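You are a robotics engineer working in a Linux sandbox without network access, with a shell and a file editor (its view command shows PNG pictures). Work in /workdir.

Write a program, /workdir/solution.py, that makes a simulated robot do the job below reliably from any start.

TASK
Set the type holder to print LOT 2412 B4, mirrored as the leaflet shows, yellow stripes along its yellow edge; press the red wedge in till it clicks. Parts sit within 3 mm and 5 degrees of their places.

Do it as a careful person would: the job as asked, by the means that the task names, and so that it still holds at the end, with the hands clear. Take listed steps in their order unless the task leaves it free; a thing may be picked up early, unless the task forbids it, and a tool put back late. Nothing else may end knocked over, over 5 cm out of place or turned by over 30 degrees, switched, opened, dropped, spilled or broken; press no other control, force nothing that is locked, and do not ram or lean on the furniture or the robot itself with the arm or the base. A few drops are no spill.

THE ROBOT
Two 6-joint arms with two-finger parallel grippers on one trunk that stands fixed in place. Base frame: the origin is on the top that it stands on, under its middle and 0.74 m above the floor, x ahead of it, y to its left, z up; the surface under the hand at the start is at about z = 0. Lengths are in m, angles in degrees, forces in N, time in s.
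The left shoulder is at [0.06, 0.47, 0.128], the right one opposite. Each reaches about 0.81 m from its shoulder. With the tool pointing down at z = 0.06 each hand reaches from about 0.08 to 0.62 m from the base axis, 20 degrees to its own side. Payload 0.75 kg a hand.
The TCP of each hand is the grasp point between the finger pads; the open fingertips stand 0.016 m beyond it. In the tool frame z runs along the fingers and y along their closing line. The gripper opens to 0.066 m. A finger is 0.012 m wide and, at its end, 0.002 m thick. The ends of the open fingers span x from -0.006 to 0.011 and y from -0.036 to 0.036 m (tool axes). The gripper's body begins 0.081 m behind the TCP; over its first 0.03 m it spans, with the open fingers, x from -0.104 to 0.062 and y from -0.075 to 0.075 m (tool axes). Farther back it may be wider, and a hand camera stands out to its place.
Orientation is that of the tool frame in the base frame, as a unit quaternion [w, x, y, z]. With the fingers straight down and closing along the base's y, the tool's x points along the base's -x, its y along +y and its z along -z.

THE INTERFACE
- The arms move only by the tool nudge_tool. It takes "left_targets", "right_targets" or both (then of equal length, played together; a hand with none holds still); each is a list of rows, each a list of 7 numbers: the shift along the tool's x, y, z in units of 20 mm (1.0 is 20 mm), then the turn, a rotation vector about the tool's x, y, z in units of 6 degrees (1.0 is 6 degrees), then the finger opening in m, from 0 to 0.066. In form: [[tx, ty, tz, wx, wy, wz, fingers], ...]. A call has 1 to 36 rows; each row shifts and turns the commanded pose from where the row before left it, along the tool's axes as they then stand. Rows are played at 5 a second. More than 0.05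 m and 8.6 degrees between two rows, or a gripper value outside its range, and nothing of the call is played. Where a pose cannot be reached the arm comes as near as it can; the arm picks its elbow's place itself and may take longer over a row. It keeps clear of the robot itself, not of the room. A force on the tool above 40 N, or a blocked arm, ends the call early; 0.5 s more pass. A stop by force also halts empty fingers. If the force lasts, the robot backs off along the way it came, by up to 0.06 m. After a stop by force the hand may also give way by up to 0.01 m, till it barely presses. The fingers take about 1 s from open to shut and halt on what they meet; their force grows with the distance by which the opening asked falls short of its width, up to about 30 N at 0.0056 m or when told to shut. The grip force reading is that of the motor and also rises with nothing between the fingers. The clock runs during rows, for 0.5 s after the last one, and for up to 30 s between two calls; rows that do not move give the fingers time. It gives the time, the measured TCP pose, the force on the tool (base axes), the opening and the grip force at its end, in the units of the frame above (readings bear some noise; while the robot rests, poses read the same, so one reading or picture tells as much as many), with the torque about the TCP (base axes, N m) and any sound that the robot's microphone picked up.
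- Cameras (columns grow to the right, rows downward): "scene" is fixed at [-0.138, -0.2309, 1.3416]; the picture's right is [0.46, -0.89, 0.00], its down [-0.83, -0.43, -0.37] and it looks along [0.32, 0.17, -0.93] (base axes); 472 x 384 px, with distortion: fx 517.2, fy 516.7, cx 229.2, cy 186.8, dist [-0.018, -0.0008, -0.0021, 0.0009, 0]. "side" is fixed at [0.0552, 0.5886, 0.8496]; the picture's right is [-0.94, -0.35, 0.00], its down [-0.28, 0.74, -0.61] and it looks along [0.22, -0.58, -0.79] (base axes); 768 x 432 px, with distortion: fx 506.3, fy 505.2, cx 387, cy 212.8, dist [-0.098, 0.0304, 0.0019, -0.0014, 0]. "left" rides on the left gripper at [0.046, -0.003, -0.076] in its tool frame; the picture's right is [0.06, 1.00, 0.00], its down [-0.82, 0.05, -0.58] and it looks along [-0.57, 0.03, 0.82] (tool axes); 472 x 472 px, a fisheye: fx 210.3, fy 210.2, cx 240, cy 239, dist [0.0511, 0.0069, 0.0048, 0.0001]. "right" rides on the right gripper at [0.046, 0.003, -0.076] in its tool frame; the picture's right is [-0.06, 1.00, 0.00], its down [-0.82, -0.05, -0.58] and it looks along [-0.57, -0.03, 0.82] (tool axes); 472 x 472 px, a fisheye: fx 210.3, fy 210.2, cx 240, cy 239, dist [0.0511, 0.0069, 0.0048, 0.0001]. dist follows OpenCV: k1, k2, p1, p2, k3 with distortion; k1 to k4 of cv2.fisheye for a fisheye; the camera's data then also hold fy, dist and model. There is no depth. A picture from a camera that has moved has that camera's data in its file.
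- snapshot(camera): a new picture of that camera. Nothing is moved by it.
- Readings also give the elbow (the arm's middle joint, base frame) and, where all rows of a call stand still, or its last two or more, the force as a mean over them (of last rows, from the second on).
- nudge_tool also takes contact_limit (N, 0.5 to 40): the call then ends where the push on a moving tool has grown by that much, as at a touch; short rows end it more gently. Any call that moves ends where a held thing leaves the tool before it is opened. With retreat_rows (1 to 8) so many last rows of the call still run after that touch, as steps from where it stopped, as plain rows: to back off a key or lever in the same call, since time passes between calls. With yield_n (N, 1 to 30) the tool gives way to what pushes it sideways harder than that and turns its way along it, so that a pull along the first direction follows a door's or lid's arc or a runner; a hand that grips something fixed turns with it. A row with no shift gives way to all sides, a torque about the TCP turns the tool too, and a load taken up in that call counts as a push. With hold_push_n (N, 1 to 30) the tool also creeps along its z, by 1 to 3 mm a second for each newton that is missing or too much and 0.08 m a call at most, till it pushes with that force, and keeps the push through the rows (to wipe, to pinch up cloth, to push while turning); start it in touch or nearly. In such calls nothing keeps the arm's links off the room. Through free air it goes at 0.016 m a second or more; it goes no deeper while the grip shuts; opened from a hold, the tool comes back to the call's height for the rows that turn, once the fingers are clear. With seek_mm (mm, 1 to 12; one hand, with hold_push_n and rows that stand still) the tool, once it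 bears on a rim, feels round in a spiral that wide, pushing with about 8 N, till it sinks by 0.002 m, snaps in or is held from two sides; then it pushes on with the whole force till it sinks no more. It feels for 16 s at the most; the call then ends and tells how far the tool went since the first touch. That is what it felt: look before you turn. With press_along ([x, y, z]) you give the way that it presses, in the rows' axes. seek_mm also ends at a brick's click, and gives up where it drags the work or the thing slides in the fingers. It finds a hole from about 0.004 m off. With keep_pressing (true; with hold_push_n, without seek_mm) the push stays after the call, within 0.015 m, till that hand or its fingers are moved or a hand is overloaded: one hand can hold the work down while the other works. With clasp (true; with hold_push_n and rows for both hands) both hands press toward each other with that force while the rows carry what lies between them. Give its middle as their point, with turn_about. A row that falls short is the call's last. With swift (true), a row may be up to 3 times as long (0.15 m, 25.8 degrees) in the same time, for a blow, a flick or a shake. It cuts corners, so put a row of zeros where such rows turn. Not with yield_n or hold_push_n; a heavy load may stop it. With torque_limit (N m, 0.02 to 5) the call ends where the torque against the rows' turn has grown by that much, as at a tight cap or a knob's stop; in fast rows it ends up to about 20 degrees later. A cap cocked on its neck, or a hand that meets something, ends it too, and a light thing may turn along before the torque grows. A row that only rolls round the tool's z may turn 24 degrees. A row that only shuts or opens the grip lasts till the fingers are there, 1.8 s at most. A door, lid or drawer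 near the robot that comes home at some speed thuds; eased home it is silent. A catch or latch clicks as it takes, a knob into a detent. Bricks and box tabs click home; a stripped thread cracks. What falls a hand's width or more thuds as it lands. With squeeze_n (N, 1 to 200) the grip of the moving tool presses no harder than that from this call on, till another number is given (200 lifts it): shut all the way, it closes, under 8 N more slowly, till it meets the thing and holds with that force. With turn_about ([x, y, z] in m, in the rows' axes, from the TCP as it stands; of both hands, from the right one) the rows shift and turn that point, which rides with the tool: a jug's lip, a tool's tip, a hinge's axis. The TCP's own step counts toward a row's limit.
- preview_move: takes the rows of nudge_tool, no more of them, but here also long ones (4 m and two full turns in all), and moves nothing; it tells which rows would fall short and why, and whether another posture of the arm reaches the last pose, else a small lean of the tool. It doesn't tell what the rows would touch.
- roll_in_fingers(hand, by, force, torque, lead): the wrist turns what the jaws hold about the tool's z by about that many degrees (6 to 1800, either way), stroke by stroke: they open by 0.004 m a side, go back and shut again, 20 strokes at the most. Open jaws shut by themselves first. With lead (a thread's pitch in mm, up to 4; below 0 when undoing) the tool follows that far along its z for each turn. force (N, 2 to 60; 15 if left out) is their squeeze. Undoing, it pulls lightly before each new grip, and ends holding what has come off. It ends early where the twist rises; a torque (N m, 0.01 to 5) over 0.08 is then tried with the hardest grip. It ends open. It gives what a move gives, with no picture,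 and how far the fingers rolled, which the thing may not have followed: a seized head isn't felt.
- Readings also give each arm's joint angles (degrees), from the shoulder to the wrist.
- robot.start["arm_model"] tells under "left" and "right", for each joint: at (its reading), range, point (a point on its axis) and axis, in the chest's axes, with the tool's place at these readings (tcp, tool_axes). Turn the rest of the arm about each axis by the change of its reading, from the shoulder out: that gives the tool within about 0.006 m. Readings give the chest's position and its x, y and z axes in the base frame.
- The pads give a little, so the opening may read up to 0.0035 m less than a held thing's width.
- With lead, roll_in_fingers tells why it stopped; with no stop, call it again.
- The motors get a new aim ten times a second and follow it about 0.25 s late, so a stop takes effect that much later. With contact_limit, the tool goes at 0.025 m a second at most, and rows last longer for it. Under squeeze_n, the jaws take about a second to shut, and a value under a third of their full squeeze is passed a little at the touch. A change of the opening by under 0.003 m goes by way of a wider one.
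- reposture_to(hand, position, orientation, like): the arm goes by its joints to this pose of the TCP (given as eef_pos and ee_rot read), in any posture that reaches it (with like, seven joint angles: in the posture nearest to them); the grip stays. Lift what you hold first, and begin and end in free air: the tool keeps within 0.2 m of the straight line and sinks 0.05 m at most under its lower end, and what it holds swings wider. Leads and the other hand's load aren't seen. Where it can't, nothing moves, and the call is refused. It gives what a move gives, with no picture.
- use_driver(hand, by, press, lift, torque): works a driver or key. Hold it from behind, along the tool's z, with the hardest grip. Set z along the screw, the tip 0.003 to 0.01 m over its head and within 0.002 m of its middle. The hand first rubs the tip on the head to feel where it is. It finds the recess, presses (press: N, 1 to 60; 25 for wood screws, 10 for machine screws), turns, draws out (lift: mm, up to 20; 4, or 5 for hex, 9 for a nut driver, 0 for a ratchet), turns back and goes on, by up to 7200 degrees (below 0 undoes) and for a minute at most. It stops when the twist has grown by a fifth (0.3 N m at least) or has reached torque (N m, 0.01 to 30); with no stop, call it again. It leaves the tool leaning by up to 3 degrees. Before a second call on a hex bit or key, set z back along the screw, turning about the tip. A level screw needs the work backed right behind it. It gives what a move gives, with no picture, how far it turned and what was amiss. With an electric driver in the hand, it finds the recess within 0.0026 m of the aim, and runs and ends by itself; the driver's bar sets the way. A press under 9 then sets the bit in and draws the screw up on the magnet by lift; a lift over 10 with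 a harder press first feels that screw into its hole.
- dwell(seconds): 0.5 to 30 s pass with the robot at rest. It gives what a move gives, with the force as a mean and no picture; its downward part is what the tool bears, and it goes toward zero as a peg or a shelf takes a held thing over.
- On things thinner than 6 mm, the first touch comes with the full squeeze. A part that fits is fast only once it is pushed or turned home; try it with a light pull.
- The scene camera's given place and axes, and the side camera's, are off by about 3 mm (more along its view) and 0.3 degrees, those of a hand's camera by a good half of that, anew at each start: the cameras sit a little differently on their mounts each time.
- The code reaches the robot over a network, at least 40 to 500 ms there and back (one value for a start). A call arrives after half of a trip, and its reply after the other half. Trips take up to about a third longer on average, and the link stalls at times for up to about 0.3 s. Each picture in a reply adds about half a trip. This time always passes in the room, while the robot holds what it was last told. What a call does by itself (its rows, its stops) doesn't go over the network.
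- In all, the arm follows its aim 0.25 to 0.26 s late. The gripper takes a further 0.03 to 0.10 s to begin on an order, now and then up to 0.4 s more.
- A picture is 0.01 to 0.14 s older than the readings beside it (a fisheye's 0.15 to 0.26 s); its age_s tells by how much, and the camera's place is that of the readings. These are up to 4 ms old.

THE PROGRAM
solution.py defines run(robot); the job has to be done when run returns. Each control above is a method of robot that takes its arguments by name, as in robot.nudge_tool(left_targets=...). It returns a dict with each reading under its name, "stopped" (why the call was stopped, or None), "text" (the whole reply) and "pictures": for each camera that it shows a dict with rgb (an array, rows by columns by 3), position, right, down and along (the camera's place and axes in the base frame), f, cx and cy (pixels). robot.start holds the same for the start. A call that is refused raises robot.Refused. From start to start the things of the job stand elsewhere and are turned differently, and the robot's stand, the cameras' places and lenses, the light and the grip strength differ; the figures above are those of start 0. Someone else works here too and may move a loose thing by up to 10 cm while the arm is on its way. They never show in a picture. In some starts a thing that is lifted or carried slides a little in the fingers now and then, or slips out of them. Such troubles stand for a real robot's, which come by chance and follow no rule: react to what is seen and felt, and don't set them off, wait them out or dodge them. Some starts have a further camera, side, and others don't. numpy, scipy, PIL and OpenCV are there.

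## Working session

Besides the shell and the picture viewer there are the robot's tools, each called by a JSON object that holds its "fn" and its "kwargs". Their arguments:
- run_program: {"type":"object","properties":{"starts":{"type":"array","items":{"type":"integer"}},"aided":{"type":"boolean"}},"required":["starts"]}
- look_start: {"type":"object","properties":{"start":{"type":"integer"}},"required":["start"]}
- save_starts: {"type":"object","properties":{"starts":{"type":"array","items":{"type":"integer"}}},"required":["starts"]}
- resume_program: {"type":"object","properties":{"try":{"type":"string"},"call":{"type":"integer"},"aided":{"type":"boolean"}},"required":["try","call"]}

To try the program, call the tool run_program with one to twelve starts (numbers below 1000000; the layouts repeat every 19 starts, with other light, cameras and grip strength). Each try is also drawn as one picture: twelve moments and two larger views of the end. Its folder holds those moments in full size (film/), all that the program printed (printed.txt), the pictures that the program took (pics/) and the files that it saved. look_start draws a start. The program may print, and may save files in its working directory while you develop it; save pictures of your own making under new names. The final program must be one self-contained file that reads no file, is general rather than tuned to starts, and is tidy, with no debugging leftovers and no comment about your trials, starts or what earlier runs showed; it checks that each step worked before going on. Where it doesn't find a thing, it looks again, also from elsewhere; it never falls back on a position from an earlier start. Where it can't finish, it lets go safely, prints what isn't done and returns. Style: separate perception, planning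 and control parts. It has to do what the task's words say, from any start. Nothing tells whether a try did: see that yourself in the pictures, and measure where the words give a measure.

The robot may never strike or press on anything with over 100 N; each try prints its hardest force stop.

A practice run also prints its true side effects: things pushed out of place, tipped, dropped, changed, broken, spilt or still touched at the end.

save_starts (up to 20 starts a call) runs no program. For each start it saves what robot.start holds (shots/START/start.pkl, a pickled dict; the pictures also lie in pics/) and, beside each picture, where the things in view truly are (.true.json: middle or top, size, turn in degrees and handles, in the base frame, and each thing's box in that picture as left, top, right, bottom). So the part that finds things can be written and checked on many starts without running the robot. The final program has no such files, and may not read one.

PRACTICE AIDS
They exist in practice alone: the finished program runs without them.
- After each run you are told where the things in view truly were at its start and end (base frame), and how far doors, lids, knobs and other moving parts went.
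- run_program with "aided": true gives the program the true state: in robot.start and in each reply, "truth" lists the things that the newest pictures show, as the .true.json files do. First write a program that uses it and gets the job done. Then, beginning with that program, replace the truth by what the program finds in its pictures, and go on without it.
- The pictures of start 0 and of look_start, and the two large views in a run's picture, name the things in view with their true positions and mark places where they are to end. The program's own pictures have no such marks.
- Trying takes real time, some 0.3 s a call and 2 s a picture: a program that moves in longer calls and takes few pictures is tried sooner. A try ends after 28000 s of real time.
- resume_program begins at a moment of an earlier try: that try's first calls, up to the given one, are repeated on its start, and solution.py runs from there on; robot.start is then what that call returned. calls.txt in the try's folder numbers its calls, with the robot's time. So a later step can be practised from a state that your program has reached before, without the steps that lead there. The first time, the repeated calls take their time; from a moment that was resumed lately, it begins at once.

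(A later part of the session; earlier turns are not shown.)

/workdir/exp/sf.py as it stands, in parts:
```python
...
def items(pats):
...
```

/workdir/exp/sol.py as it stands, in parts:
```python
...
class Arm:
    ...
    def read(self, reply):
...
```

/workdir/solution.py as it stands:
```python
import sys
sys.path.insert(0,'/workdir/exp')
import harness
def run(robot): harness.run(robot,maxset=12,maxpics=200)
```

```bash
cd /workdir; ls; ls src exp; wc -l src/*
```

```text
build.py
exp
mont.py
pics
runs
shots
solution.py
src
src_bak1
src_bak2
src_bak3
src_bak4
start0
up.py
v
exp:
__pycache__
an1.py
an2.py
arm.py
ba.py
ba2.py
ba_005_start0.pkl
base.py
camtruth.py
chk.pkl
chk.py
ck.py
crops.py
d005.pkl
dev.py
drop.py
dry.py
e20.py
e21.py
e22.py
e23.py
e24.py
e25.py
e26.py
e27.py
e28.py
e29.py
e30.py
ed.py
eng.py
err0.pkl
errmodel.py
fit0.py
glyph_means.pkl
glyphs.py
h0.py
harness.py
hv.py
j1.py
j2.py
j3.py
j4.py
j5.py
j6.py
joints.pkl
kin.py
lay.py
leaflets.pkl
lk.py
loads.pkl
looks_010_start0.pkl
looks_010_start3.pkl
looks_011_start0.pkl
looks_011_start1.pkl
looks_011_start3.pkl
looks_011_start5.pkl
looks_014_start20.pkl
looks_014_start21.pkl
looks_014_start26.pkl
looks_014_start27.pkl
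looks_014_start32.pkl
looks_014_start33.pkl
looks_014_start36.pkl
looks_014_start37.pkl
lst.py
lying_017_start43.pkl
lying_017_start52.pkl
lying_020_start42.pkl
lying_020_start59.pkl
lying_020_start61.pkl
lying_020_start63.pkl
lying_020_start65.pkl
mkglyph.py
mkload.py
mkset.py
mkstray.py
ov.py
ov2.py
plot.py
pp.py
probe.py
q1.py
rectify.py
rel.py
rp.py
rp2.out
rp2.py
set_009_start10.pkl
set_009_start13.pkl
set_009_start3.pkl
set_009_start5.pkl
sf.py
sf2.py
sm.py
smoke.py
sol.py
stray_020.pkl
stray_021.pkl
sv.py
t1.py
t10.py
t11.py
t12.py
t13.py
t14.py
t15.py
t16.py
t17.py
t18.py
t19.py
t2.py
t20.py
t21.py
t22.py
t23.py
t24.py
t25.py
t26.py
t27.py
t28.py
t29.py
t3.py
t30.py
t4.py
t5.py
t6.py
t7.py
t8.py
t9.py
tplan.py
tplan2.py
tr.py
tt.py
views.py
x1.py
x2.py

src:
a_geom.py
b_arm.py
c_looks.py
d_sight.py
e_find.py
f_map.py
g_world.py
h_plan.py
i_arm.py
j_job.py
   158 src/a_geom.py
   105 src/b_arm.py
   181 src/c_looks.py
   251 src/d_sight.py
   352 src/e_find.py
   151 src/f_map.py
   211 src/g_world.py
   306 src/h_plan.py
   105 src/i_arm.py
   549 src/j_job.py
  2369 total
```

```bash
cd /workdir; cat build.py; cat exp/dry.py; cat exp/smoke.py; cat exp/sm.py
```

```text
"""dev: build.py final | dev [options as python statements]"""
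import glob,sys
src=''.join(open(f).read() for f in sorted(glob.glob('/workdir/src/[a-z]_*.py')))
open('/workdir/exp/sol.py','w').write(src)
if sys.argv[1]=='final': open('/workdir/solution.py','w').write(src)
elif sys.argv[1]=='dev': open('/workdir/solution.py','w').write(f"import sys\nsys.path.insert(0,'/workdir/exp')\nimport harness\ndef run(robot): harness.run(robot,{','.join(sys.argv[2:])})\n")
print(len(src.split('\n')),'lines')
# dry run of the start-up on saved starts (no motion)
import sys; sys.path.insert(0,'/workdir/exp')
import harness as Hn,pickle,time
S=Hn.S
for i in map(int,sys.argv[1:]):
    class R: start=pickle.load(open(f'/workdir/shots/{i}/start.pkl','rb'))
    t=time.time(); job=S.Job(R); w=job.world; print(i,round(time.time()-t,1),w.holder and Hn.where(w.holder.latest),Hn.listing(w),[round(v.doubt[1]/S.DEG,2) for v in w.views])
    for m in job.arms:
        t=time.time(); c=job.planner.viewpoint([m],w.holder.latest[:3,3],S.np.array((0.03,0,0.15))); q,p=job.planner.search_view(m,w.unseen*(S.GROUND[:,1]*m.shoulder[1]>-.02)); print('  ',c and c[1]/S.DEG,p,q if q is None else q/S.DEG,round(time.time()-t,1))
# smoke test of the current build against an old log: smoke.py RUN [maxpics]; follows the log while the calls match
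import sys; sys.path.insert(0,'/workdir/exp')
import harness as Hn,io
Hn.OUT=open('/tmp/smoke.txt','w')
Hn.run(Hn.Replay(Hn.readlog(f'/workdir/runs/{sys.argv[1]}/log.pkl')),write=False,maxpics=int(sys.argv[2]) if len(sys.argv)>2 else 999)
# one-paragraph summary of traces
import sys,re,glob
for pat in sys.argv[1:]:
  for run in sorted(glob.glob(f'/workdir/runs/{pat}*')):
    out=[]; looks=0; errs=[]; fmax=0
    for l in open(run+'/trace.txt'):
        m=re.match(r'\[(\d+) (\d+)s\] (.*)',l.rstrip())
        if not m: continue
        n,t,b=m.groups()
        if b.startswith('look#'):
            looks+=1; k=b.split()[0][5:]
            if 'SLIDE' in b: out.append(f'SLIDE#{k}'+re.search(r'err(\[.*?\]) tilt (\S+)',b).expand(r'\1\2'))
            if 'H-missed' in b: out.append(f'Hmiss#{k}')
            if 'UNSEEN' in b: out.append(f'unseen#{k}')
            e=re.search(r' err\[(.*?)\]',b)
            if e: errs.append([float(x) for x in e.group(1).split()])
        elif b.startswith('surveyed'): out.append(f'survey {looks}'+re.search(r'missing (\[.*?\])',b).group(1)); looks=0
        elif b.startswith('pick'):
            w=b.split(); out.append(f"({looks}) {n}:{w[1]}{'L' if 'left' in b else 'R'}{re.search(r'lean (\d+)',b).group(1)}"+('' if 'slot' in b else '>put')); looks=0
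        elif b.startswith(('take_out','took','DROP','FELL')): out.append(f'{n}:{b}')
        elif b.lstrip().startswith('stray'): out.append('stray'+b.strip()[6:])
        elif b.startswith('PRINT'): out.append(f'<{n} {b[6:]}>')
        elif b.startswith('TEXT'): out.append(f'<{n} {b[:70]}>') if 'snap' not in b else out.append('snap')
        elif b.lstrip().startswith('row') and 'X' in b.split()[1]: out.append('row:'+b.split()[1])
        f=re.search(r' F \[(.*?)\]',b)
        if f: fmax=max(fmax,sum(float(x)**2 for x in f.group(1).split())**.5)
    import numpy as np
    print(run.split('/')[-1],' '.join(out),f'Fmax {fmax:.0f}',*([np.percentile(errs,[5,50,95],0).T.round(1).tolist()] if errs else []),'\n')
```

```bash
cd /workdir; cat src/j_job.py
```

```text
# ---------------------------------------------------------------- control: moving and looking

class Setback(Exception):
    """A step did not work. The job goes on from what can be seen."""


class Unfinished(Exception):
    """The job cannot go on."""


class Hands:
    """Both arms, of which one works at a time while the other is parked."""

    def __init__(self, robot):
        self.robot, self.sounds = robot, []
        arms = [Arm(robot, hand, self.sounds) for hand in ("left", "right")]
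        self.arms = {arm.model: arm for arm in arms}
        self.world = World(robot.start, list(self.arms))
        self.planner = Planner(self.world, {arm.model: arm.permits for arm in arms})
        self.active, self.load = None, None
        for arm in arms:
            self.world.take_in(arm.model, arm.joints, arm.width, None, robot.start["pictures"][arm.hand])

    @property
    def locked(self):
        """Whether the wedge has clicked in, and has not come out since."""
        return self.sounds[-1:] == ["snap"]

    def look(self):
        arm = self.active
        picture = self.robot.snapshot(camera=arm.hand)["pictures"][arm.hand]
        return self.world.take_in(arm.model, arm.joints, arm.width, self.load, picture)

    @property
    def seat(self):
        """Pose of the held piece in the tool frame."""
        return self.active.model.camera_mount() @ self.load.seen

    def tool_boxes(self):
        held = [self.load.thing.form.box(self.seat)] if self.load else []
        return hand_boxes(max(self.active.width, self.active.opening)) + held

    def follow(self, route, free=True):
        arm = self.active
        played = arm.follow(route, free)
        if self.load and arm.width < 5 * MM:
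            self.world.traces[self.load.thing.label] = arm.pose[:3, 3]
            self.load, self.world.unchecked = None, 0
            raise Setback("the piece has left the fingers")
        if not played or free and np.linalg.norm(difference(arm.model.pose(route[-1][0]), arm.pose)[:3]) > 0.025:
            self.planner.failures.append((arm.model, route[-1][0]))
            raise Setback(f"the {arm.hand} arm did not get there ({arm.stopped or 'held back'})")

    def glide(self, pose, stride=5 * MM, free=True):
        """A short move of the tool."""
        joints = self.active.model.joints_for(pose)
        if joints is None or np.abs(joints - self.active.joints).max() > 40 * DEG:
            self.planner.failures.append((self.active.model, self.active.joints))
            raise Setback("a pose is out of reach")
        self.follow([(joints, stride)], free)

    def lower(self, pose, stride):
        """Takes the tool down to a pose, or onto what is in its way. Asks for more where it stops short of both."""
        arm, deeper = self.active, 0.0
        for _ in range(3):
            self.glide(moved(pose, -Z * deeper), stride, False)
            short = arm.pose[2, 3] - pose[2, 3]
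            if short < 1 * MM or arm.force[2] > 5 or self.locked:
                return
            deeper += min(short, 3.5 * MM)

    def touch_down(self, pose, most):
        """Takes the tool on down from a pose, by `most` at the most, till it is felt to bear on something."""
        for deeper in np.arange(0.8 * MM, most, 1.5 * MM):
            self.glide(moved(pose, -Z * deeper), 2 * MM, False)
            if self.active.force[2] > 4:
                return

    def rise(self):
        """Takes the tool straight up to where it can travel, drawing it in a little if that is out of reach."""
        arm = self.active
        pose = raised(arm.pose)
        if pose[2, 3] > arm.pose[2, 3] + 8 * MM:
            inward = unit((arm.model.shoulder - pose[:3, 3]) * (1, 1, 0))
            poses = [moved(pose, inward * shift) for shift in (0, 0.005, 0.015, 0.04)]
            self.glide(next((pose for pose in poses if arm.model.joints_for(pose) is not None), pose), 12 * MM)

    def travel(self, model, joints, opening=0.066):
        """Takes an arm through free air to these joint angles, after parking the other one. Empty fingers open on the way."""
        for other in self.arms if self.active is None or self.active.model is not model else ():
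            if other is not model and np.abs(self.arms[other].joints - self.planner.parking(other)).max() > 15 * DEG:
                self.active = self.arms[other]
                self.travel(other, self.planner.parking(other))
        self.active = arm = self.arms[model]
        self.rise()
        arm.opening = arm.opening if self.load else opening
        route = None if joints is None else self.planner.route(model, arm.joints, joints, self.tool_boxes())
        if route is None:
            self.planner.failures += [(model, joints)] * (joints is not None)
            raise Setback("no free way there")
        arm.settle()
        self.follow([(stop, 0.03 if self.load else 0.04) for stop in route])

    def approach(self, model, pose, opening):
        """Brings the open fingers from above to just over a pose."""
        self.travel(model, model.joints_for(raised(pose)), opening)
        self.glide(moved(pose, Z * 0.024), 8 * MM)

    def view(self, point, aim, appeal=lambda camera: 0, models=None):
        """Looks at a point from a new side."""
        if self.load:
            choice = self.planner.viewpoint([self.active.model], point, aim, appeal, self.tool_boxes())
        else:
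            choice = self.planner.viewpoint(models or list(self.arms), point, aim, appeal)
        if choice is None:
            return None
        self.travel(*choice)
        return self.look()


# ---------------------------------------------------------------- control: searching

class Searcher(Hands):
    """Takes the hand cameras round the table till a thing is found."""

    def __init__(self, robot):
        super().__init__(robot)
        self.surveyed, self.calibrated, self.inspected = False, [], []

    def search(self, model):
        """Looks at the most promising ground on this arm's side that is still to be searched."""
        joints, point = self.planner.search_view(model, self.world.unseen * (GROUND[:, 1] * model.shoulder[1] > -0.02))
        if joints is not None:
            self.travel(model, joints)
            self.look()
        self.world.unseen[ground_distance(point) < 0.03] = 0

    def calibrate(self, model):
        """Shows the holder to an arm's camera from several sides, once it has been found."""
        if self.world.holder is not None and model not in self.calibrated:
            for aim in (0.03, 0, 0.15), (0.06, 0.05, 0.12), (0.02, -0.04, 0.1):
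                self.view(self.world.holder.latest[:3, 3], np.array(aim), models=[model])
            self.calibrated.append(model)

    def survey(self):
        """Calibrates the arms and searches the table till all things are found."""
        world = self.world
        for model in self.arms:
            self.calibrate(model)
            for _ in range(14):
                if world.unseen[GROUND[:, 1] * model.shoulder[1] > 0].sum() > 25 and (world.missing() or world.holder is None):
                    self.search(model)
                    self.calibrate(model)
        self.find_holder()
        for model in self.arms:
            self.calibrate(model)
        world.note_furniture()
        self.surveyed = True

    def search_on(self):
        world = self.world
        if not world.unseen.any():
            world.unseen[:] = 1
        side = GROUND[np.argmax(world.unseen), 1] + 1e-6
        self.search(next(model for model in self.arms if model.shoulder[1] * side > 0))

    def find_holder(self):
        for attempt in range(14):
            holder = self.world.holder
            if holder is not None and holder.misses == 0:
                return
            if holder is not None and attempt < 3:
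                self.view(holder.latest[:3, 3], np.array([0.046, 0, 0.19]))
            elif not self.load:
                self.search_on()
        raise (Setback if self.load else Unfinished)("the holder is not to be found")

    def inspect(self, thing):
        """Looks closely at a piece; at a lying one from the sides to which its face may be turned."""
        point = thing.box.pose[:3, 3]
        self.inspected.append(point)
        if thing.form.rest in ("side", "end"):
            front = thing.latest[:3, 0]
            self.view(point, np.array([-0.05, 0, 0.075]), lambda camera: 6 * abs(unit(camera[:3, 3] - point) @ front))
        else:
            self.view(point, np.array([0.02, 0, 0.08]))

    def inspections(self, thing):
        return sum(bool(thing.box.holds(point, 0.01)) for point in self.inspected)

    def find_piece(self, label):
        """The pieces that bear this label, or else a type that must be turned over to be read."""
        world = self.world
        for _ in range(60):
            if world.labelled(label):
                world.unseen[world.unseen > 1] = 0
                return world.labelled(label)
            unread = sorted(world.labelled(None), key=lambda thing: -thing.clarity) if label in GLYPHS else []
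            unsure = [thing for thing in world.pieces if thing.resembles(label) and not self.inspections(thing)]
            if unread and self.inspections(unread[0]) < (1 if unread[0].faced or unread[0].form.rest == "down" else 4):
                self.inspect(unread[0])
            elif unread:
                return unread[:1]
            elif label in world.traces or None in world.traces:
                world.suspect(world.traces.pop(label if label in world.traces else None))
            elif unsure and world.unseen.max() <= 1:
                self.inspect(unsure[0])
            else:
                self.search_on()
        raise Unfinished(f"no '{label}' is to be found")


# ---------------------------------------------------------------- control: handling a piece

class Handler(Searcher):
    """Picks pieces up and puts them down on the table."""

    def pick(self, transfer):
        """Grips a piece and lifts it. Returns False if a close look calls for a new plan."""
        world, thing, grip, model = self.world, transfer.thing, transfer.grip, transfer.model
        label, arm = thing.label, self.arms[model]

        def as_planned():
            view = self.look()
            if thing.view is not view and thing in world.pieces and view.shows(thing.box.corners()).mean() > 0.5:
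                thing.misses += 1
            if thing not in world.pieces:
                self.planner.failures.append((model, arm.joints))
                return False
            cost = self.planner.stance(model, grip.on(thing.latest), grip.opening, self.planner.obstacles(thing))
            return thing.label == label and cost < np.inf

        self.approach(model, grip.on(thing.latest), grip.opening)
        if not as_planned():
            return False
        if thing.misses:
            world.forget(thing)
            return False
        for heights in (14, 6, 0), (6, 0), (6, 0):
            for height in heights:
                self.glide(moved(grip.on(thing.latest), Z * height * MM))
            if not as_planned():
                return False
            miss = np.abs(difference(grip.on(thing.latest), arm.pose))
            if (miss < np.r_[np.array([1.8, 2.5, 1.8]) * MM, np.array([3, 5, 5]) * DEG]).all():
                break
        else:
            self.planner.failures.append((model, arm.joints))
            raise Setback("the fingers do not get round the piece")
        arm.set_fingers(0)
        seat = inverse(arm.pose) @ thing.latest
        world.forget(thing)
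        if not -3.5 * MM < arm.width - grip.width < (1.5 + 22 * abs(grip.swing)) * MM:
            arm.set_fingers(grip.opening)
            raise Setback("the grip does not have the piece's width")
        squared = frame(grip.tool[:3, :3].T, seat[:3, 3] * (1, 0, 1))
        self.load = Load(thing, inverse(model.camera_mount()) @ squared, transfer.goal)
        self.rise()
        return True

    def release(self):
        arm = self.active
        arm.set_fingers(min(arm.width + 10 * MM, 0.066))
        self.load = None
        self.rise()

    def put_down(self, transfer):
        """Sets the held piece down on the table."""
        model, thing, goal = self.active.model, self.load.thing, transfer.goal
        self.travel(model, model.joints_for(raised(goal @ inverse(self.seat))))
        self.look()
        pose, obstacles = goal @ inverse(self.seat), self.planner.obstacles()
        room = Box(frame(None, thing.form.box(goal).pose[:3, 3]), np.array([0.019, 0.019, 0.002]))
        cost = self.planner.stance(model, pose, self.active.width + 8 * MM, obstacles)
        if gaps([room], obstacles[1:]).min() < 0 or cost == np.inf:
            raise Setback("the place for the piece is not free")
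        for height, stride in (15 * MM, 8 * MM), (5 * MM, 4 * MM):
            self.glide(moved(pose, Z * height), stride)
        self.touch_down(pose, 10 * MM)
        self.release()
        self.world.traces[thing.label] = goal[:3, 3]
        self.look()
        for _ in range(2):
            if not any(apart(piece.latest, goal) < 0.025 for piece in self.world.pieces):
                self.view(goal[:3, 3], np.array([0.03, 0, 0.1]), models=[model])

    def free_hand(self):
        """Lifts the hand, and puts down what it still holds."""
        if self.active is None:
            return
        if self.load and self.locked:
            self.world.add_to_row(SLOTS[-1])
            self.release()
        self.rise()
        if self.load:
            arm, thing = self.active, self.load.thing
            grip = Grip(inverse(self.seat), arm.width, arm.width + 10 * MM, 0)
            transfer = self.planner.set_down(thing, [(0, arm.model, grip)], arm.pose[:3, 3], lambda spot: 0)
            if transfer is None:
                raise Unfinished("there is no place to put the held piece")
            self.put_down(transfer)


# ---------------------------------------------------------------- control: setting a piece

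class Setter(Handler):
    """Sets the held piece into the holder, by sight and by feel."""

    @property
    def place(self):
        """Where the foot of the held piece is in the holder."""
        return apply(inverse(self.world.holder.latest), (self.active.pose @ self.seat)[:3, 3])

    def at_slot(self, x, height, across=0.0):
        """The tool pose that has the foot of the held piece at this place in the holder."""
        return self.planner.slot_pose(x, across, height) @ self.load.goal @ inverse(self.seat)

    def look_at_slot(self, afresh=True):
        """Looks at the held piece and the holder. Returns whether the holder is still about where it was."""
        world = self.world
        if afresh:
            world.loosen_holder()
        before, view = world.holder.latest, self.look()
        if not self.load.visible:
            raise Setback("the piece does not show in the fingers")
        if world.holder.view is not view:
            world.holder.misses += 1
        world.read_row(view)
        shift = np.abs(difference(before, world.holder.latest))
        return world.holder.misses == 0 and (shift < np.repeat([6 * MM, 6 * DEG], 3)).all()

    def enter_channel(self, x, free=True):
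        """Lowers the held piece between the channel's walls, feeling across them if it lands on one. Returns whether it did."""
        self.glide(self.at_slot(x, RIM + 1.5 * MM), 1.5 * MM, free)
        self.lower(self.at_slot(x, RIM - 5 * MM), 2 * MM)
        if self.place[2] > ENTERED:
            if not self.look_at_slot() or self.place[2] > RIM + 3.5 * MM:
                return False
            for across in -np.sign(self.place[1]) * np.array([1.2, 2.4, 3.6, 4.8, 0, -1.6, -3.2, -4.8]) * MM:
                if self.place[2] > ENTERED:
                    self.glide(self.at_slot(x, RIM - 5 * MM, across), 1 * MM, False)
        if self.place[2] > ENTERED:
            return False
        self.glide(self.at_slot(x, FLOOR + 0.8 * MM, self.place[1]), 2.5 * MM, False)
        return True

    def set_piece(self, slot):
        """From over the rim, sets the held piece into the channel and pushes it against the row. Returns whether it is there."""
        if not self.look_at_slot(afresh=False) or not self.enter_channel(self.world.entry(SIDE_GAP)):
            return False
        self.lower(self.at_slot(slot + 0.3 * MM, FLOOR + 0.8 * MM, self.place[1]), 1.5 * MM)
        if not self.look_at_slot():
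            return False
        x, y, _ = self.place
        self.touch_down(self.at_slot(x - 0.5 * MM, FLOOR, y), 4.5 * MM)
        return self.place[2] < ENTERED and abs(y) < 2.5 * MM

    def set_wedge(self, slot):
        """From over the rim, closes up the row with the held wedge and presses that down. Returns whether it has clicked."""
        arm = self.active
        self.glide(self.at_slot(slot - 0.5 * MM, RIM + 4 * MM), 1.5 * MM, False)
        if self.look_at_slot() and self.enter_channel(slot - 0.8 * MM, False):
            for force in 8, 12, 16, 20, 24:
                if not self.locked:
                    arm.bear(0.8 * (arm.force * (0.5, 0.5, 1) - Z * force))
        for _ in range(2):
            if arm.force[2] > 6:
                arm.bear(0.8 * (arm.force * (0.5, 0.5, 1) - Z * 2))
        return self.locked

    def insert(self):
        """Takes the held piece to the next slot, and leaves it there."""
        world, arm = self.world, self.active
        wedge, slot = self.load.thing.form.kind == "wedge", SLOTS[len(world.row)]
        world.unchecked = max(len(world.row) - 1, 0)
        for _ in range(4):
            self.find_holder()
            goal = self.at_slot(world.entry(SIDE_GAP), FLOOR)
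            if self.planner.stance(arm.model, goal, arm.width + 8 * MM, self.planner.obstacles(holder=False)) == np.inf:
                break
            self.travel(arm.model, arm.model.joints_for(raised(goal)))
            if not self.look_at_slot():
                continue
            for height in 22, 14, 7:
                self.glide(self.at_slot(world.entry(SIDE_GAP), RIM + height * MM))
            if self.set_wedge(slot) if wedge else self.set_piece(slot):
                world.unchecked = 0 if ROW[len(world.row) + 1:] == ["wedge"] else len(world.row)
                world.add_to_row(slot if wedge else self.place[0])
                return self.release()
            x, y, z = self.place
            if not wedge and x > world.entry(SIDE_GAP / 2):
                self.glide(self.at_slot(world.entry(SIDE_GAP), z, y), 2 * MM, False)
            self.rise()
        raise Setback("the piece does not go into the holder")


# ---------------------------------------------------------------- control: the job

class Job(Setter):
    """Sets the row piece by piece, checks it as it grows, and mends what has gone wrong."""

    def __init__(self, robot):
        super().__init__(robot)
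        self.astray, self.troubled = [], False

    def check_row(self, first):
        """Looks at the row from this piece on till each has shown to stand right. Returns those that keep showing wrong."""
        world = self.world
        votes = dict.fromkeys(range(first, len(world.row)), 0)
        world.loosen_holder()
        view = self.look()
        for looks_left in range(3 + len(votes) // 6, -1, -1):
            if view is not None and world.holder.view is view:
                for index, verdict in enumerate(world.read_row(view)):
                    if index in votes and verdict is not None:
                        votes[index] += (4 if ROW[index] in GLYPHS else 1) if verdict else -1
                votes = {index: vote for index, vote in votes.items() if vote <= 0}
            if not votes or not looks_left:
                break
            self.find_holder()
            middle = np.mean([world.row[index] for index in list(votes)[:5]])
            view = self.view(apply(world.holder.latest, [middle, 0, 0.03]), np.array([0.035, 0, 0.07]))
        return [index for index, vote in votes.items() if vote < -1]

    def look_for_stray(self):
        """Looks along the empty channel, then from right over what shows there. Returns its place and reach, or None."""
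        stray = self.world.entry(0) / 2 - 0.04, 0
        for height in 0.1, 0.075:
            self.find_holder()
            holder = self.world.holder.latest
            view = self.view(apply(holder, [stray[0], 0, RIM]), np.array([0.046, 0, height]),
                             lambda camera: 30 * abs(camera[:3, 0] @ holder[:3, 1]))
            stray = view and self.world.stray(view)
            if stray is None:
                break
        return stray

    def take_out(self, x, reach):
        """Grips whatever lies at this place in the channel, and puts it on the table. Returns whether there was anything."""
        opening = 0.044 if reach < 17 * MM else 0.064
        way = self.planner.stray_grip(x, opening)
        if way is None:
            return False
        model, grip = way
        arm = self.arms[model]
        self.approach(model, grip.on(self.planner.slot_pose(x)), opening)
        view = self.look()
        if self.world.holder.view is not view:
            raise Setback("the holder does not show")
        pose = self.planner.slot_pose(x)
        for height in 14, 6, -0.5:
            self.glide(moved(grip.on(pose), Z * height * MM), free=height > 10)
        if opening < 0.05:
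            self.touch_down(moved(grip.on(pose), -2 * MM * Z), 4.5 * MM)
        arm.set_fingers(0)
        gripped = 6 * MM < arm.width < 42 * MM
        if gripped:
            self.load = Load(Thing(FORMS["type"][0], pose, pose, None, pose), inverse(grip.tool @ model.camera_mount()), None)
        else:
            arm.set_fingers(opening)
        self.free_hand()
        return gripped

    def put_right(self):
        """Checks the unchecked part of the row and the channel beyond it, and takes out what does not belong there."""
        world, wary, misses = self.world, self.troubled, 0
        for _ in range(2 * len(ROW)):
            wrong = self.check_row(world.unchecked)
            for label, x in world.contents()[min(wrong):] if wrong else ():
                print(f"Setting '{label}' anew")
                world.traces[label] = self.planner.slot_pose(x)[:3, 3]
                world.row.pop()
            world.unchecked = max(len(world.row) - 1, 0)
            wary = wary or wrong or world.stray(world.views[-1])
            stray = self.look_for_stray() if wary else None
            misses += stray is not None and not self.take_out(*stray)
            if stray is None or misses > 1:
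                break
        world.unchecked, self.troubled = None, False

    def advance(self):
        """Brings the next piece of the row one step nearer to its slot."""
        self.find_holder()
        if self.world.unchecked is not None:
            self.put_right()
        label = ROW[len(self.world.row)]
        things = self.find_piece(label)
        transfer = cheapest(filter(None, (self.planner.next_transfer(thing) for thing in things)))
        if transfer is None:
            for thing in things:
                self.world.forget(thing)
            raise Setback(f"no way to move '{label}'")
        if not self.pick(transfer):
            return
        if transfer.slotted:
            self.insert()
        else:
            self.put_down(transfer)

    def work(self):
        setbacks = []
        while len(setbacks) < 30 and setbacks.count(len(self.world.row)) < 10:
            try:
                self.free_hand()
                if not self.surveyed:
                    self.survey()
                for _ in range(60):
                    if len(self.world.row) == len(ROW):
                        self.astray = self.check_row(0)
                        return
                    self.advance()
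                break
            except Setback as setback:
                print("Trying again:", setback)
                setbacks.append(len(self.world.row))
                self.troubled = True
        raise Unfinished("too many steps have failed")

    def retire(self):
        """Lets go of whatever is held, at last on the spot, and takes both hands away."""
        for attempt in range(4):
            try:
                if self.load and attempt > 1:
                    height = self.load.thing.form.box(self.active.pose @ self.seat).corners()[:, 2].min()
                    self.lower(moved(self.active.pose, -Z * height), 4 * MM)
                    self.release()
                self.free_hand()
                for model in sorted(self.arms, key=lambda model: self.arms[model] is not self.active):
                    self.travel(model, self.planner.parking(model))
                return
            except (Setback, Unfinished, self.robot.Refused) as trouble:
                print("While withdrawing:", trouble)

    def undone(self):
        faults = [f"'{ROW[index]}' does not stand right" for index in self.astray]
        faults += [f"'{label}' is not set" for label in ROW[len(self.world.row):]]
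        return faults + ["the wedge has not clicked"] * (not self.locked)


def run(robot):
    job = Job(robot)
    try:
        job.work()
    except (Unfinished, robot.Refused, np.linalg.LinAlgError) as reason:
        print("Stopped:", reason)
    job.retire()
    print("Not done: " + ", ".join(job.undone()) if job.undone() else "Done: the row is set and the wedge has clicked.")
```

```bash
cd /workdir; time python3 exp/dry.py 0; cat exp/harness.py
```

```text
0 4.9 [238.8 -35.3 0.0 -89.9] 4(368,24,1) 8(220,159,1) 7(283,199,1) space(436,224,2) 2(326,-184,2) 4(175,-92,1) 3(208,-272,2) wedge(292,-320,2) [np.float64(0.58), np.float64(0.44)]
   [69.2 25.3 70.3 1.4 67.7 10.1] [0.4 0.4 0.0] [-0.5 -28.8 135.4 7.0 43.3 27.4] 0.2
   [66.0 29.4 62.1 0.8 87.2 7.8] [0.4 -0.4 0.0] [16.0 -31.8 136.0 -1.7 46.6 -11.1] 0.2
import pickle,time,sys,traceback,shutil,os,copy
import numpy as np
import sol as S
from sol import MM,DEG
np.set_printoptions(precision=1,suppress=True,linewidth=220,formatter={'float':'{:.1f}'.format,'int':str})
NAMES={'letter l':'L','letter o':'O','letter t':'T','letter b':'B','figure one':'1','figure two':'2','figure four':'4','figure three':'3','figure five':'5','figure seven':'7','figure eight':'8','brass':'space','lock':'wedge'}
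def label(t):
    for k,v in NAMES.items():
        if t['name'].startswith(k+' '): return v
def tpose(t):
    T=S.flat_frame(*t['centre'][:2],t['foot_top_z'][0],t['yaw']*DEG)
    return T@S.frame(None,(0,-0.037,0)) if 'holder' in t['name'] else T
def readlog(path):
    out=[]
    with open(path,'rb') as f:
        while True:
            try: out.append(pickle.load(f))
            except Exception: return out
class Stop(BaseException): pass
class Logger:
    def __init__(s,robot,start=None,n=0,write=True):
        s.robot=robot; s.start=start or robot.start; s.Refused=robot.Refused; s.n=n; s.t=0; s.truth=[]; s.f=open('log.pkl','wb') if write else None; s.put('start',{},s.start); s.t0=time.time(); s.pics=0
    def put(s,*e):
        if s.f: pickle.dump(e,s.f); s.f.flush()
    def call(s,name,kw):
        if name=='preview_move' and isinstance(s.robot,Replay) and s.robot.log[s.robot.i+1][0]!=name: return dict(text='')
        r=getattr(s.robot,name)(**kw); s.n+=1; s.put(name,kw,r); s.t=r.get('t',s.t)
        if name=='snapshot': s.truth=r.get('truth',[]); s.pics+=1; s.picture=r['pictures'][kw['camera']]
        elif name=='nudge_tool':
            extra=[l for l in r['text'].split('\n') if l and not l.startswith(('t:','left_','right_','chest')) and 'joints allow' not in l]
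            if extra or r['stopped']: say('TEXT',r['stopped'],extra)
        return r
    def nudge_tool(s,**kw): return s.call('nudge_tool',kw)
    def snapshot(s,**kw): return s.call('snapshot',kw)
    def preview_move(s,**kw): return s.call('preview_move',kw)
    def dwell(s,**kw): return s.call('dwell',kw)
class Replay:
    class Refused(Exception): pass
    def __init__(s,log): s.log=log; s.start=log[0][2]; s.i=0
    def __getattr__(s,name):
        def f(**kw):
            s.i+=1
            if s.i>=len(s.log): raise Stop('log ends')
            if s.log[s.i][0]!=name or list(kw)!=list(s.log[s.i][1]): raise Stop(f'diverged at {s.i}')
            return s.log[s.i][2]
        return f
R=None; JOB=None; HOOK=None; OPT={}
OUT=sys.stdout
def say(*a): print(f'[{R.n} {R.t:.0f}s]',*a,flush=True,file=OUT)
def echo(*a):
    say('PRINT',*a)
    if OUT is not sys.stdout: print(f'[{R.n}]',*a)
    if a[0]=='Trying again:':
        OPT['maxset']=OPT.get('maxset',99)-1
        if OPT['maxset']<=0: raise Stop('maxset')
S.print=echo
def name(t): return f"{t.label}{'' if t.form.rest=='upright' else ':'+t.form.rest}"
def where(T): return np.r_[T[:3,3]/MM,S.heading(T[:3,0])/DEG]
FORMS=[f for k in S.FORMS.values() for f in k]+[S.HOLDER]
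class P(pickle.Pickler):
    def persistent_id(s,o):
        if isinstance(o,S.Form): return FORMS.index(o)
        if isinstance(o,Logger): return 'robot'
        if isinstance(o,np.ndarray) and o.size>100000 and o.ndim==3: return 'big'
class U(pickle.Unpickler):
    def persistent_load(s,i): return R if i=='robot' else None if i=='big' else FORMS[i]
def wrap(cls,method,before=None,after=None):
    if not hasattr(cls,method): return
    old=getattr(cls,method)
    def new(self,*a,**k):
        if before: before(self,*a,**k)
        r=old(self,*a,**k)
        if after: after(self,r,*a,**k)
        return r
    new.__name__=method; setattr(cls,method,new)
def listing(w): return ' '.join(f'{name(t)}({t.latest[0,3]/MM:.0f},{t.latest[1,3]/MM:.0f},{t.latest[2,3]/MM:.0f})' for t in w.pieces)
def looked(job,view,*a,**k):
    w=job.world; arm=job.active; seen=[t for t in w.pieces if t.view is view]; H=w.holder
    msg=f"look#{R.pics} {sys._getframe(2).f_code.co_name[:6]} {arm.hand[0]} {(arm.pose[:3,3]/MM).round().astype(int)} d={view.doubt[0]/MM:.1f}/{view.doubt[1]/DEG:.2f} "+','.join(name(t) for t in seen)
    if H is not None and H.view is view: msg+=f' H{where(H.latest)}'
    elif H is not None and H.misses: msg+=' H-missed'
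    if job.load:
        P_=arm.pose@job.seat; msg+=f' load{"" if job.load.visible else " UNSEEN"} seat{job.seat[:3,3]/MM} p{np.arctan2(job.seat[0,2],-job.seat[2,2])/DEG:.0f}'
        if H is not None and H.view is view: msg+=f' inH{where(S.inverse(H.latest)@P_)}'
        th=[t for t in R.truth if 'holder' in t['name']]; tp=[t for t in R.truth if label(t)==job.load.thing.label and np.linalg.norm(np.array(t['centre'])-P_[:3,3])<.05]
        if th and tp and H is not None and H.view is view:
            t=min(tp,key=lambda t:np.linalg.norm(np.array(t['centre'])-P_[:3,3]-.011*S.Z)); f=job.load.thing.form
            e=(S.apply(S.inverse(H.latest)@P_,f.middle+(.8*MM if f.kind=='type' else .2*MM)*S.Z)-S.apply(S.inverse(tpose(th[0])),t['centre']))/MM; tilt=np.arccos(P_[2,2])/DEG
            msg+=f" err{e} tilt {tilt:.0f}/{t['tilt']}"+(' SLIDE' if np.abs(e).max()>3.2 or abs(tilt-t['tilt'])>5 else '')
    say(msg)
    if HOOK: HOOK(job,view)
    if R.pics>=OPT.get('maxpics',260): raise Stop('maxpics')
def advancing(job):
    if R.f:
        S.Job=OLD
        with open(f'ck{R.n}.pkl','wb') as f: P(f).dump(job)
    say('== advance',len(job.world.row),np.array(job.world.row)/MM-S.SLOTS[:len(job.world.row)]/MM,f'real {time.time()-R.t0:.0f}s cpu {time.process_time():.0f}s')
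    if len(job.world.row)>=OPT.get('upto',99): raise Stop('upto')
def picking(job,t):
    z=t.grip.tool[:3,2]; say(f"pick {name(t.thing)} {where(t.thing.latest)} {job.arms[t.model].hand} lean {np.arccos(-z[2])/DEG:.0f} swing {t.grip.swing/DEG:.0f} open {t.grip.opening/MM:.0f} cost {t.cost:.1f}",'-> slot' if t.slotted else f'-> {where(t.goal)} tilt {np.arccos(t.goal[2,2])/DEG:.0f}')
def glided(job,r,pose,*a,**k):
    if OPT.get('glides',True):
        arm=job.active; say('   glide',sys._getframe(2).f_code.co_name,f'z={pose[2,3]/MM:.1f} err(tool)',S.difference(pose,arm.pose)/np.repeat([MM,DEG],3),'F',arm.force,f'w {arm.width/MM:.1f}')
wrap(S.Job,'look',None,looked); wrap(S.Job,'advance',advancing); wrap(S.Job,'pick',picking); wrap(S.Job,'glide',None,glided)
wrap(S.Job,'survey',None,lambda job,r:say('surveyed',listing(job.world),'missing',job.world.missing(),'trays',[np.r_[where(t.pose)[[0,1,3]],2*t.half[:2]/MM] for t in job.world.trays],'leaflet',where(job.world.leaflet),job.world.leaflet_score,[m.errors/np.r_[[DEG]*6,[MM]*3,[DEG]*3,[MM]*3,[DEG]*3] for m in job.arms]))
wrap(S.World,'forget',lambda w,t:say('forget',name(t),where(t.latest)))
wrap(S.World,'read_row',None,lambda w,r,v:say('   row',''.join('?' if x is None else '+' if x else 'X' for x in r),(np.array(w.row)-S.SLOTS[:len(w.row)])/MM) if r else None)
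wrap(S.Arm,'set_fingers',None,lambda a,r,*k:say(f'   fingers {k[0]/MM:.0f} -> {a.width/MM:.1f}'))
wrap(S.Arm,'bear',None,lambda a,r,*k:say('   bear',k[0],'F',a.force,a.pose[:3,3]/MM))
wrap(S.World,'stray',None,lambda w,r,v:r and say('   stray',np.array(r)/MM))
wrap(S.Job,'take_out',lambda j,*a:say('take_out',np.array(a)/MM),lambda j,r,*a:say('took',r))
OLD=S.Job
def upgrade(job):
    job.surveyed=True
    if not hasattr(job,'sounds'):
        job.sounds=[]; job.astray=[]; job.__dict__.pop('locked',None)
        for a in job.arms.values(): a.sounds=job.sounds; a.stopped=None
        job.planner.permits={m:a.permits for m,a in job.arms.items()}
wrap(S.Arm,'permits',None,lambda a,r,st:say('   permits',r,a.model.pose(st[-1])[:3,3]/MM) if OPT.get('permits') else None)
S.Arm.new=S.Arm.permits
def run(robot,resume=None,write=True,patch=None,**opt):
    global R,JOB,OUT
    if write: OUT=open('trace.txt','w')
    OPT.update(opt)
    if write: shutil.copy(S.__file__,'sol.py')
    if patch: exec(open(patch).read(),globals())
    if resume:
        R=Logger(robot,n=resume[1],write=write); JOB=U(open(f'/workdir/runs/{resume[0]}/ck{resume[1]}.pkl','rb')).load(); upgrade(JOB); S.Job=lambda r:JOB
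    else:
        R=Logger(robot,write=write)
        def make(r):
            global JOB
            JOB=OLD(r); return JOB
        S.Job=make
    try: S.run(R)
    except Stop as e: echo('STOP',e)
    except Exception: traceback.print_exc(file=sys.stdout)
    echo(f'end real {time.time()-R.t0:.0f}s cpu {time.process_time():.0f}s pics {R.pics}')
real	0m6.667s
user	0m7.444s
sys	0m0.201s
```

```bash
cd /workdir; cat > exp/undef.py <<'EOF'
import ast,sys,builtins,re,symtable
src=open('/workdir/exp/sol.py').read()
top=symtable.symtable(src,'sol','exec')
g={s.get_name() for s in top.get_symbols() if s.is_assigned() or s.is_imported() or s.is_namespace()}
used=set()
def walk(t):
    for s in t.get_symbols():
        if s.is_referenced() and (s.is_global() or t is top):
            used.add(s.get_name())
            if s.get_name() not in g and not hasattr(builtins,s.get_name()): print('undefined',s.get_name(),t.get_name(),t.get_lineno())
        if t.get_type()=='function' and s.is_local() and not s.is_referenced() and not s.get_name().startswith(('_','.')) and s.get_name()!='self' and not any(s.get_name() in [x.get_name() for x in c.get_symbols()] for c in t.get_children()): print('unused local',s.get_name(),t.get_name(),t.get_lineno())
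    for c in t.get_children(): walk(c)
walk(top)
print('unused globals',g-used)
tree=ast.parse(src)
defs=set(); attrs={}
for n in ast.walk(tree):
    if isinstance(n,ast.ClassDef):
        for b in n.body:
            if isinstance(b,ast.FunctionDef): defs.add(b.name)
            if isinstance(b,ast.AnnAssign): defs.add(b.target.id)
            if isinstance(b,ast.Assign):
                for t in b.targets:
                    for x in ast.walk(t):
                        if isinstance(x,ast.Name): defs.add(x.id)
    if isinstance(n,ast.Attribute):
        if isinstance(n.ctx,ast.Store): defs.add(n.attr)
        else: attrs.setdefault(n.attr,n.lineno)
import numpy as np,cv2,scipy
lib=set(dir(np))|set(dir(np.ndarray))|set(dir(cv2))|set(dir(np.linalg))|set(dir(list))|set(dir(dict))|set(dir(str))
print('attrs not defined',{a:l for a,l in attrs.items() if a not in defs and a not in lib})
print('defs never read',{d for d in defs if d not in attrs and not d.startswith('__')})
EOF
python3 exp/undef.py; time timeout 500 python3 exp/smoke.py 021_start80 40; tail -30 /tmp/smoke.txt | cut -c1-220
```

```text
unused local x column 143
unused local y column 143
unused local slab column 143
unused local axis only_along 377
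unused local dx coarse_poses 557
unused local dy coarse_poses 557
unused local y striped 785
unused local settled find_pieces 839
unused local pose row_boxes 890
unused local x coarse_holder 919
unused local y coarse_holder 919
unused local label labelled 1268
unused local aside hand_boxes 1428
unused local sides hand_boxes 1428
unused local without obstacles 1498
unused local pose picks 1573
unused local grips picks 1573
unused local obstacles picks 1573
unused local form any_picks 1580
unused local spot lambda 1653
unused local camera lambda 1661
unused local start between 1778
unused local end between 1778
unused local inward rise 1901
unused local camera lambda 1931
unused local spot lambda 2120
unused globals {'LIGHT', 'run'}
attrs not defined {'sliding_window_view': 569, 'product': 1013, 'as_rotvec': 38, 'as_matrix': 263, 'stride_tricks': 569, 'start': 1728, 'findall': 1741, 'Refused': 1773, 'from_matrix': 38, 'nudge_tool': 1758, 'preview_move': 1772, 'snapshot': 1853, 'from_quat': 1735, 'group': 1776}
defs never read set()
[140] STOP maxpics
[140] end real 67s cpu 87s pics 40
[118 270s] look#35 as_pla l [216 118 26] d=0.5/0.18 2,T,8
[119 271s]    fingers 0 -> 27.0
[119 271s] forget T [215.3 114.4 0.3 -116.1]
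[120 274s]    glide rise z=85.0 err(tool) [0.3 0.2 0.4 -0.6 -0.2 0.2] F [-0.5 -0.5 -2.2] w 27.0
[122 276s] look#36 look_a l [288 -32 84] d=0.5/0.17 8,space H[289.1 11.7 0.0 -90.5] load seat[4.3 0.4 24.6] p0 inH[48.1 -0.7 59.2 -0.3] err[0.2 1.2 -0.8] tilt 1/0
[122 276s]    row ++ [-0.4 -2.2]
[123 280s]    glide insert z=68.6 err(tool) [-2.7 2.1 6.6 -0.2 -0.6 0.3] F [2.7 -7.3 -0.2] w 27.0
[124 281s]    glide insert z=60.6 err(tool) [0.1 -1.5 -5.0 -0.0 0.6 -0.2] F [-2.0 4.3 -0.6] w 27.0
[125 283s]    glide insert z=53.6 err(tool) [-0.0 -1.2 -1.5 -0.1 0.0 -0.2] F [0.1 0.6 1.3] w 27.0
[126 283s] look#37 look_a l [290 -29 55] d=0.5/0.17 8 H[289.0 11.7 0.0 -90.5] load seat[4.1 0.6 24.9] p0 inH[44.4 1.1 30.0 -0.0] err[0.4 1.1 -1.0] tilt 0/0
[126 283s]    row ++ [-0.4 -2.2]
[127 286s]    glide enter_channel z=48.4 err(tool) [0.2 1.1 -0.7 -0.0 0.3 -0.2] F [0.8 0.2 1.6] w 27.0
[128 288s]    glide lower z=41.9 err(tool) [-1.3 0.2 3.4 -0.0 -0.7 0.0] F [-1.8 4.1 1.2] w 27.0
[129 289s]    glide enter_channel z=39.7 err(tool) [-1.0 -0.0 0.9 0.1 -0.6 0.0] F [-0.2 0.2 -1.1] w 27.0
[130 291s]    glide lower z=39.7 err(tool) [-0.4 -0.2 -0.0 0.2 -0.2 0.0] F [-2.4 8.4 -0.4] w 27.0
[131 291s] look#38 look_a l [289 -35 40] d=0.5/0.16 8 H[288.9 11.8 0.0 -90.5] load seat[4.4 0.4 24.4] p0 inH[51.2 0.4 15.6 -0.2] err[0.3 1.4 -0.4] tilt 1/0
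[131 291s]    row +? [-0.4 -2.2]
[132 294s]    glide touch_down z=37.6 err(tool) [0.7 -0.0 -0.5 0.2 -0.5 0.2] F [0.7 -4.0 0.3] w 27.0
[133 295s]    glide touch_down z=36.1 err(tool) [0.7 -0.0 -1.9 0.2 -0.3 0.2] F [1.7 -3.9 4.5] w 27.0
[134 296s]    fingers 37 -> 36.9
[135 299s]    glide rise z=85.0 err(tool) [-1.1 -0.5 8.5 -0.2 -0.4 -0.3] F [-0.5 -0.1 -2.5] w 36.9
[135 299s] == advance 3 [0.0 0.0 0.0] real 62s cpu 82s
[136 299s] look#39 check_ l [290 -34 76] d=0.5/0.16 8,space H[289.1 11.7 0.0 -90.4]
[136 299s]    row +++ [-0.5 -0.5 0.0]
[136 299s] pick space [418.0 147.8 -1.1 93.9] left lean 0 swing 0 open 42 cost 0.0 -> slot
[137 302s]    glide rise z=85.0 err(tool) [0.6 -0.7 -1.6 0.2 0.2 0.0] F [1.0 -0.7 -1.1] w 36.9
[139 309s]    glide approach z=48.4 err(tool) [-0.1 -1.4 -3.9 -0.4 -0.3 0.1] F [0.9 0.2 1.7] w 41.8
[140 309s] look#40 as_pla l [416 142 52] d=0.6/0.18 B,space
[140 309s] PRINT STOP maxpics
[140 309s] PRINT end real 67s cpu 87s pics 40
real	1m7.608s
user	1m27.147s
sys	0m0.378s
```

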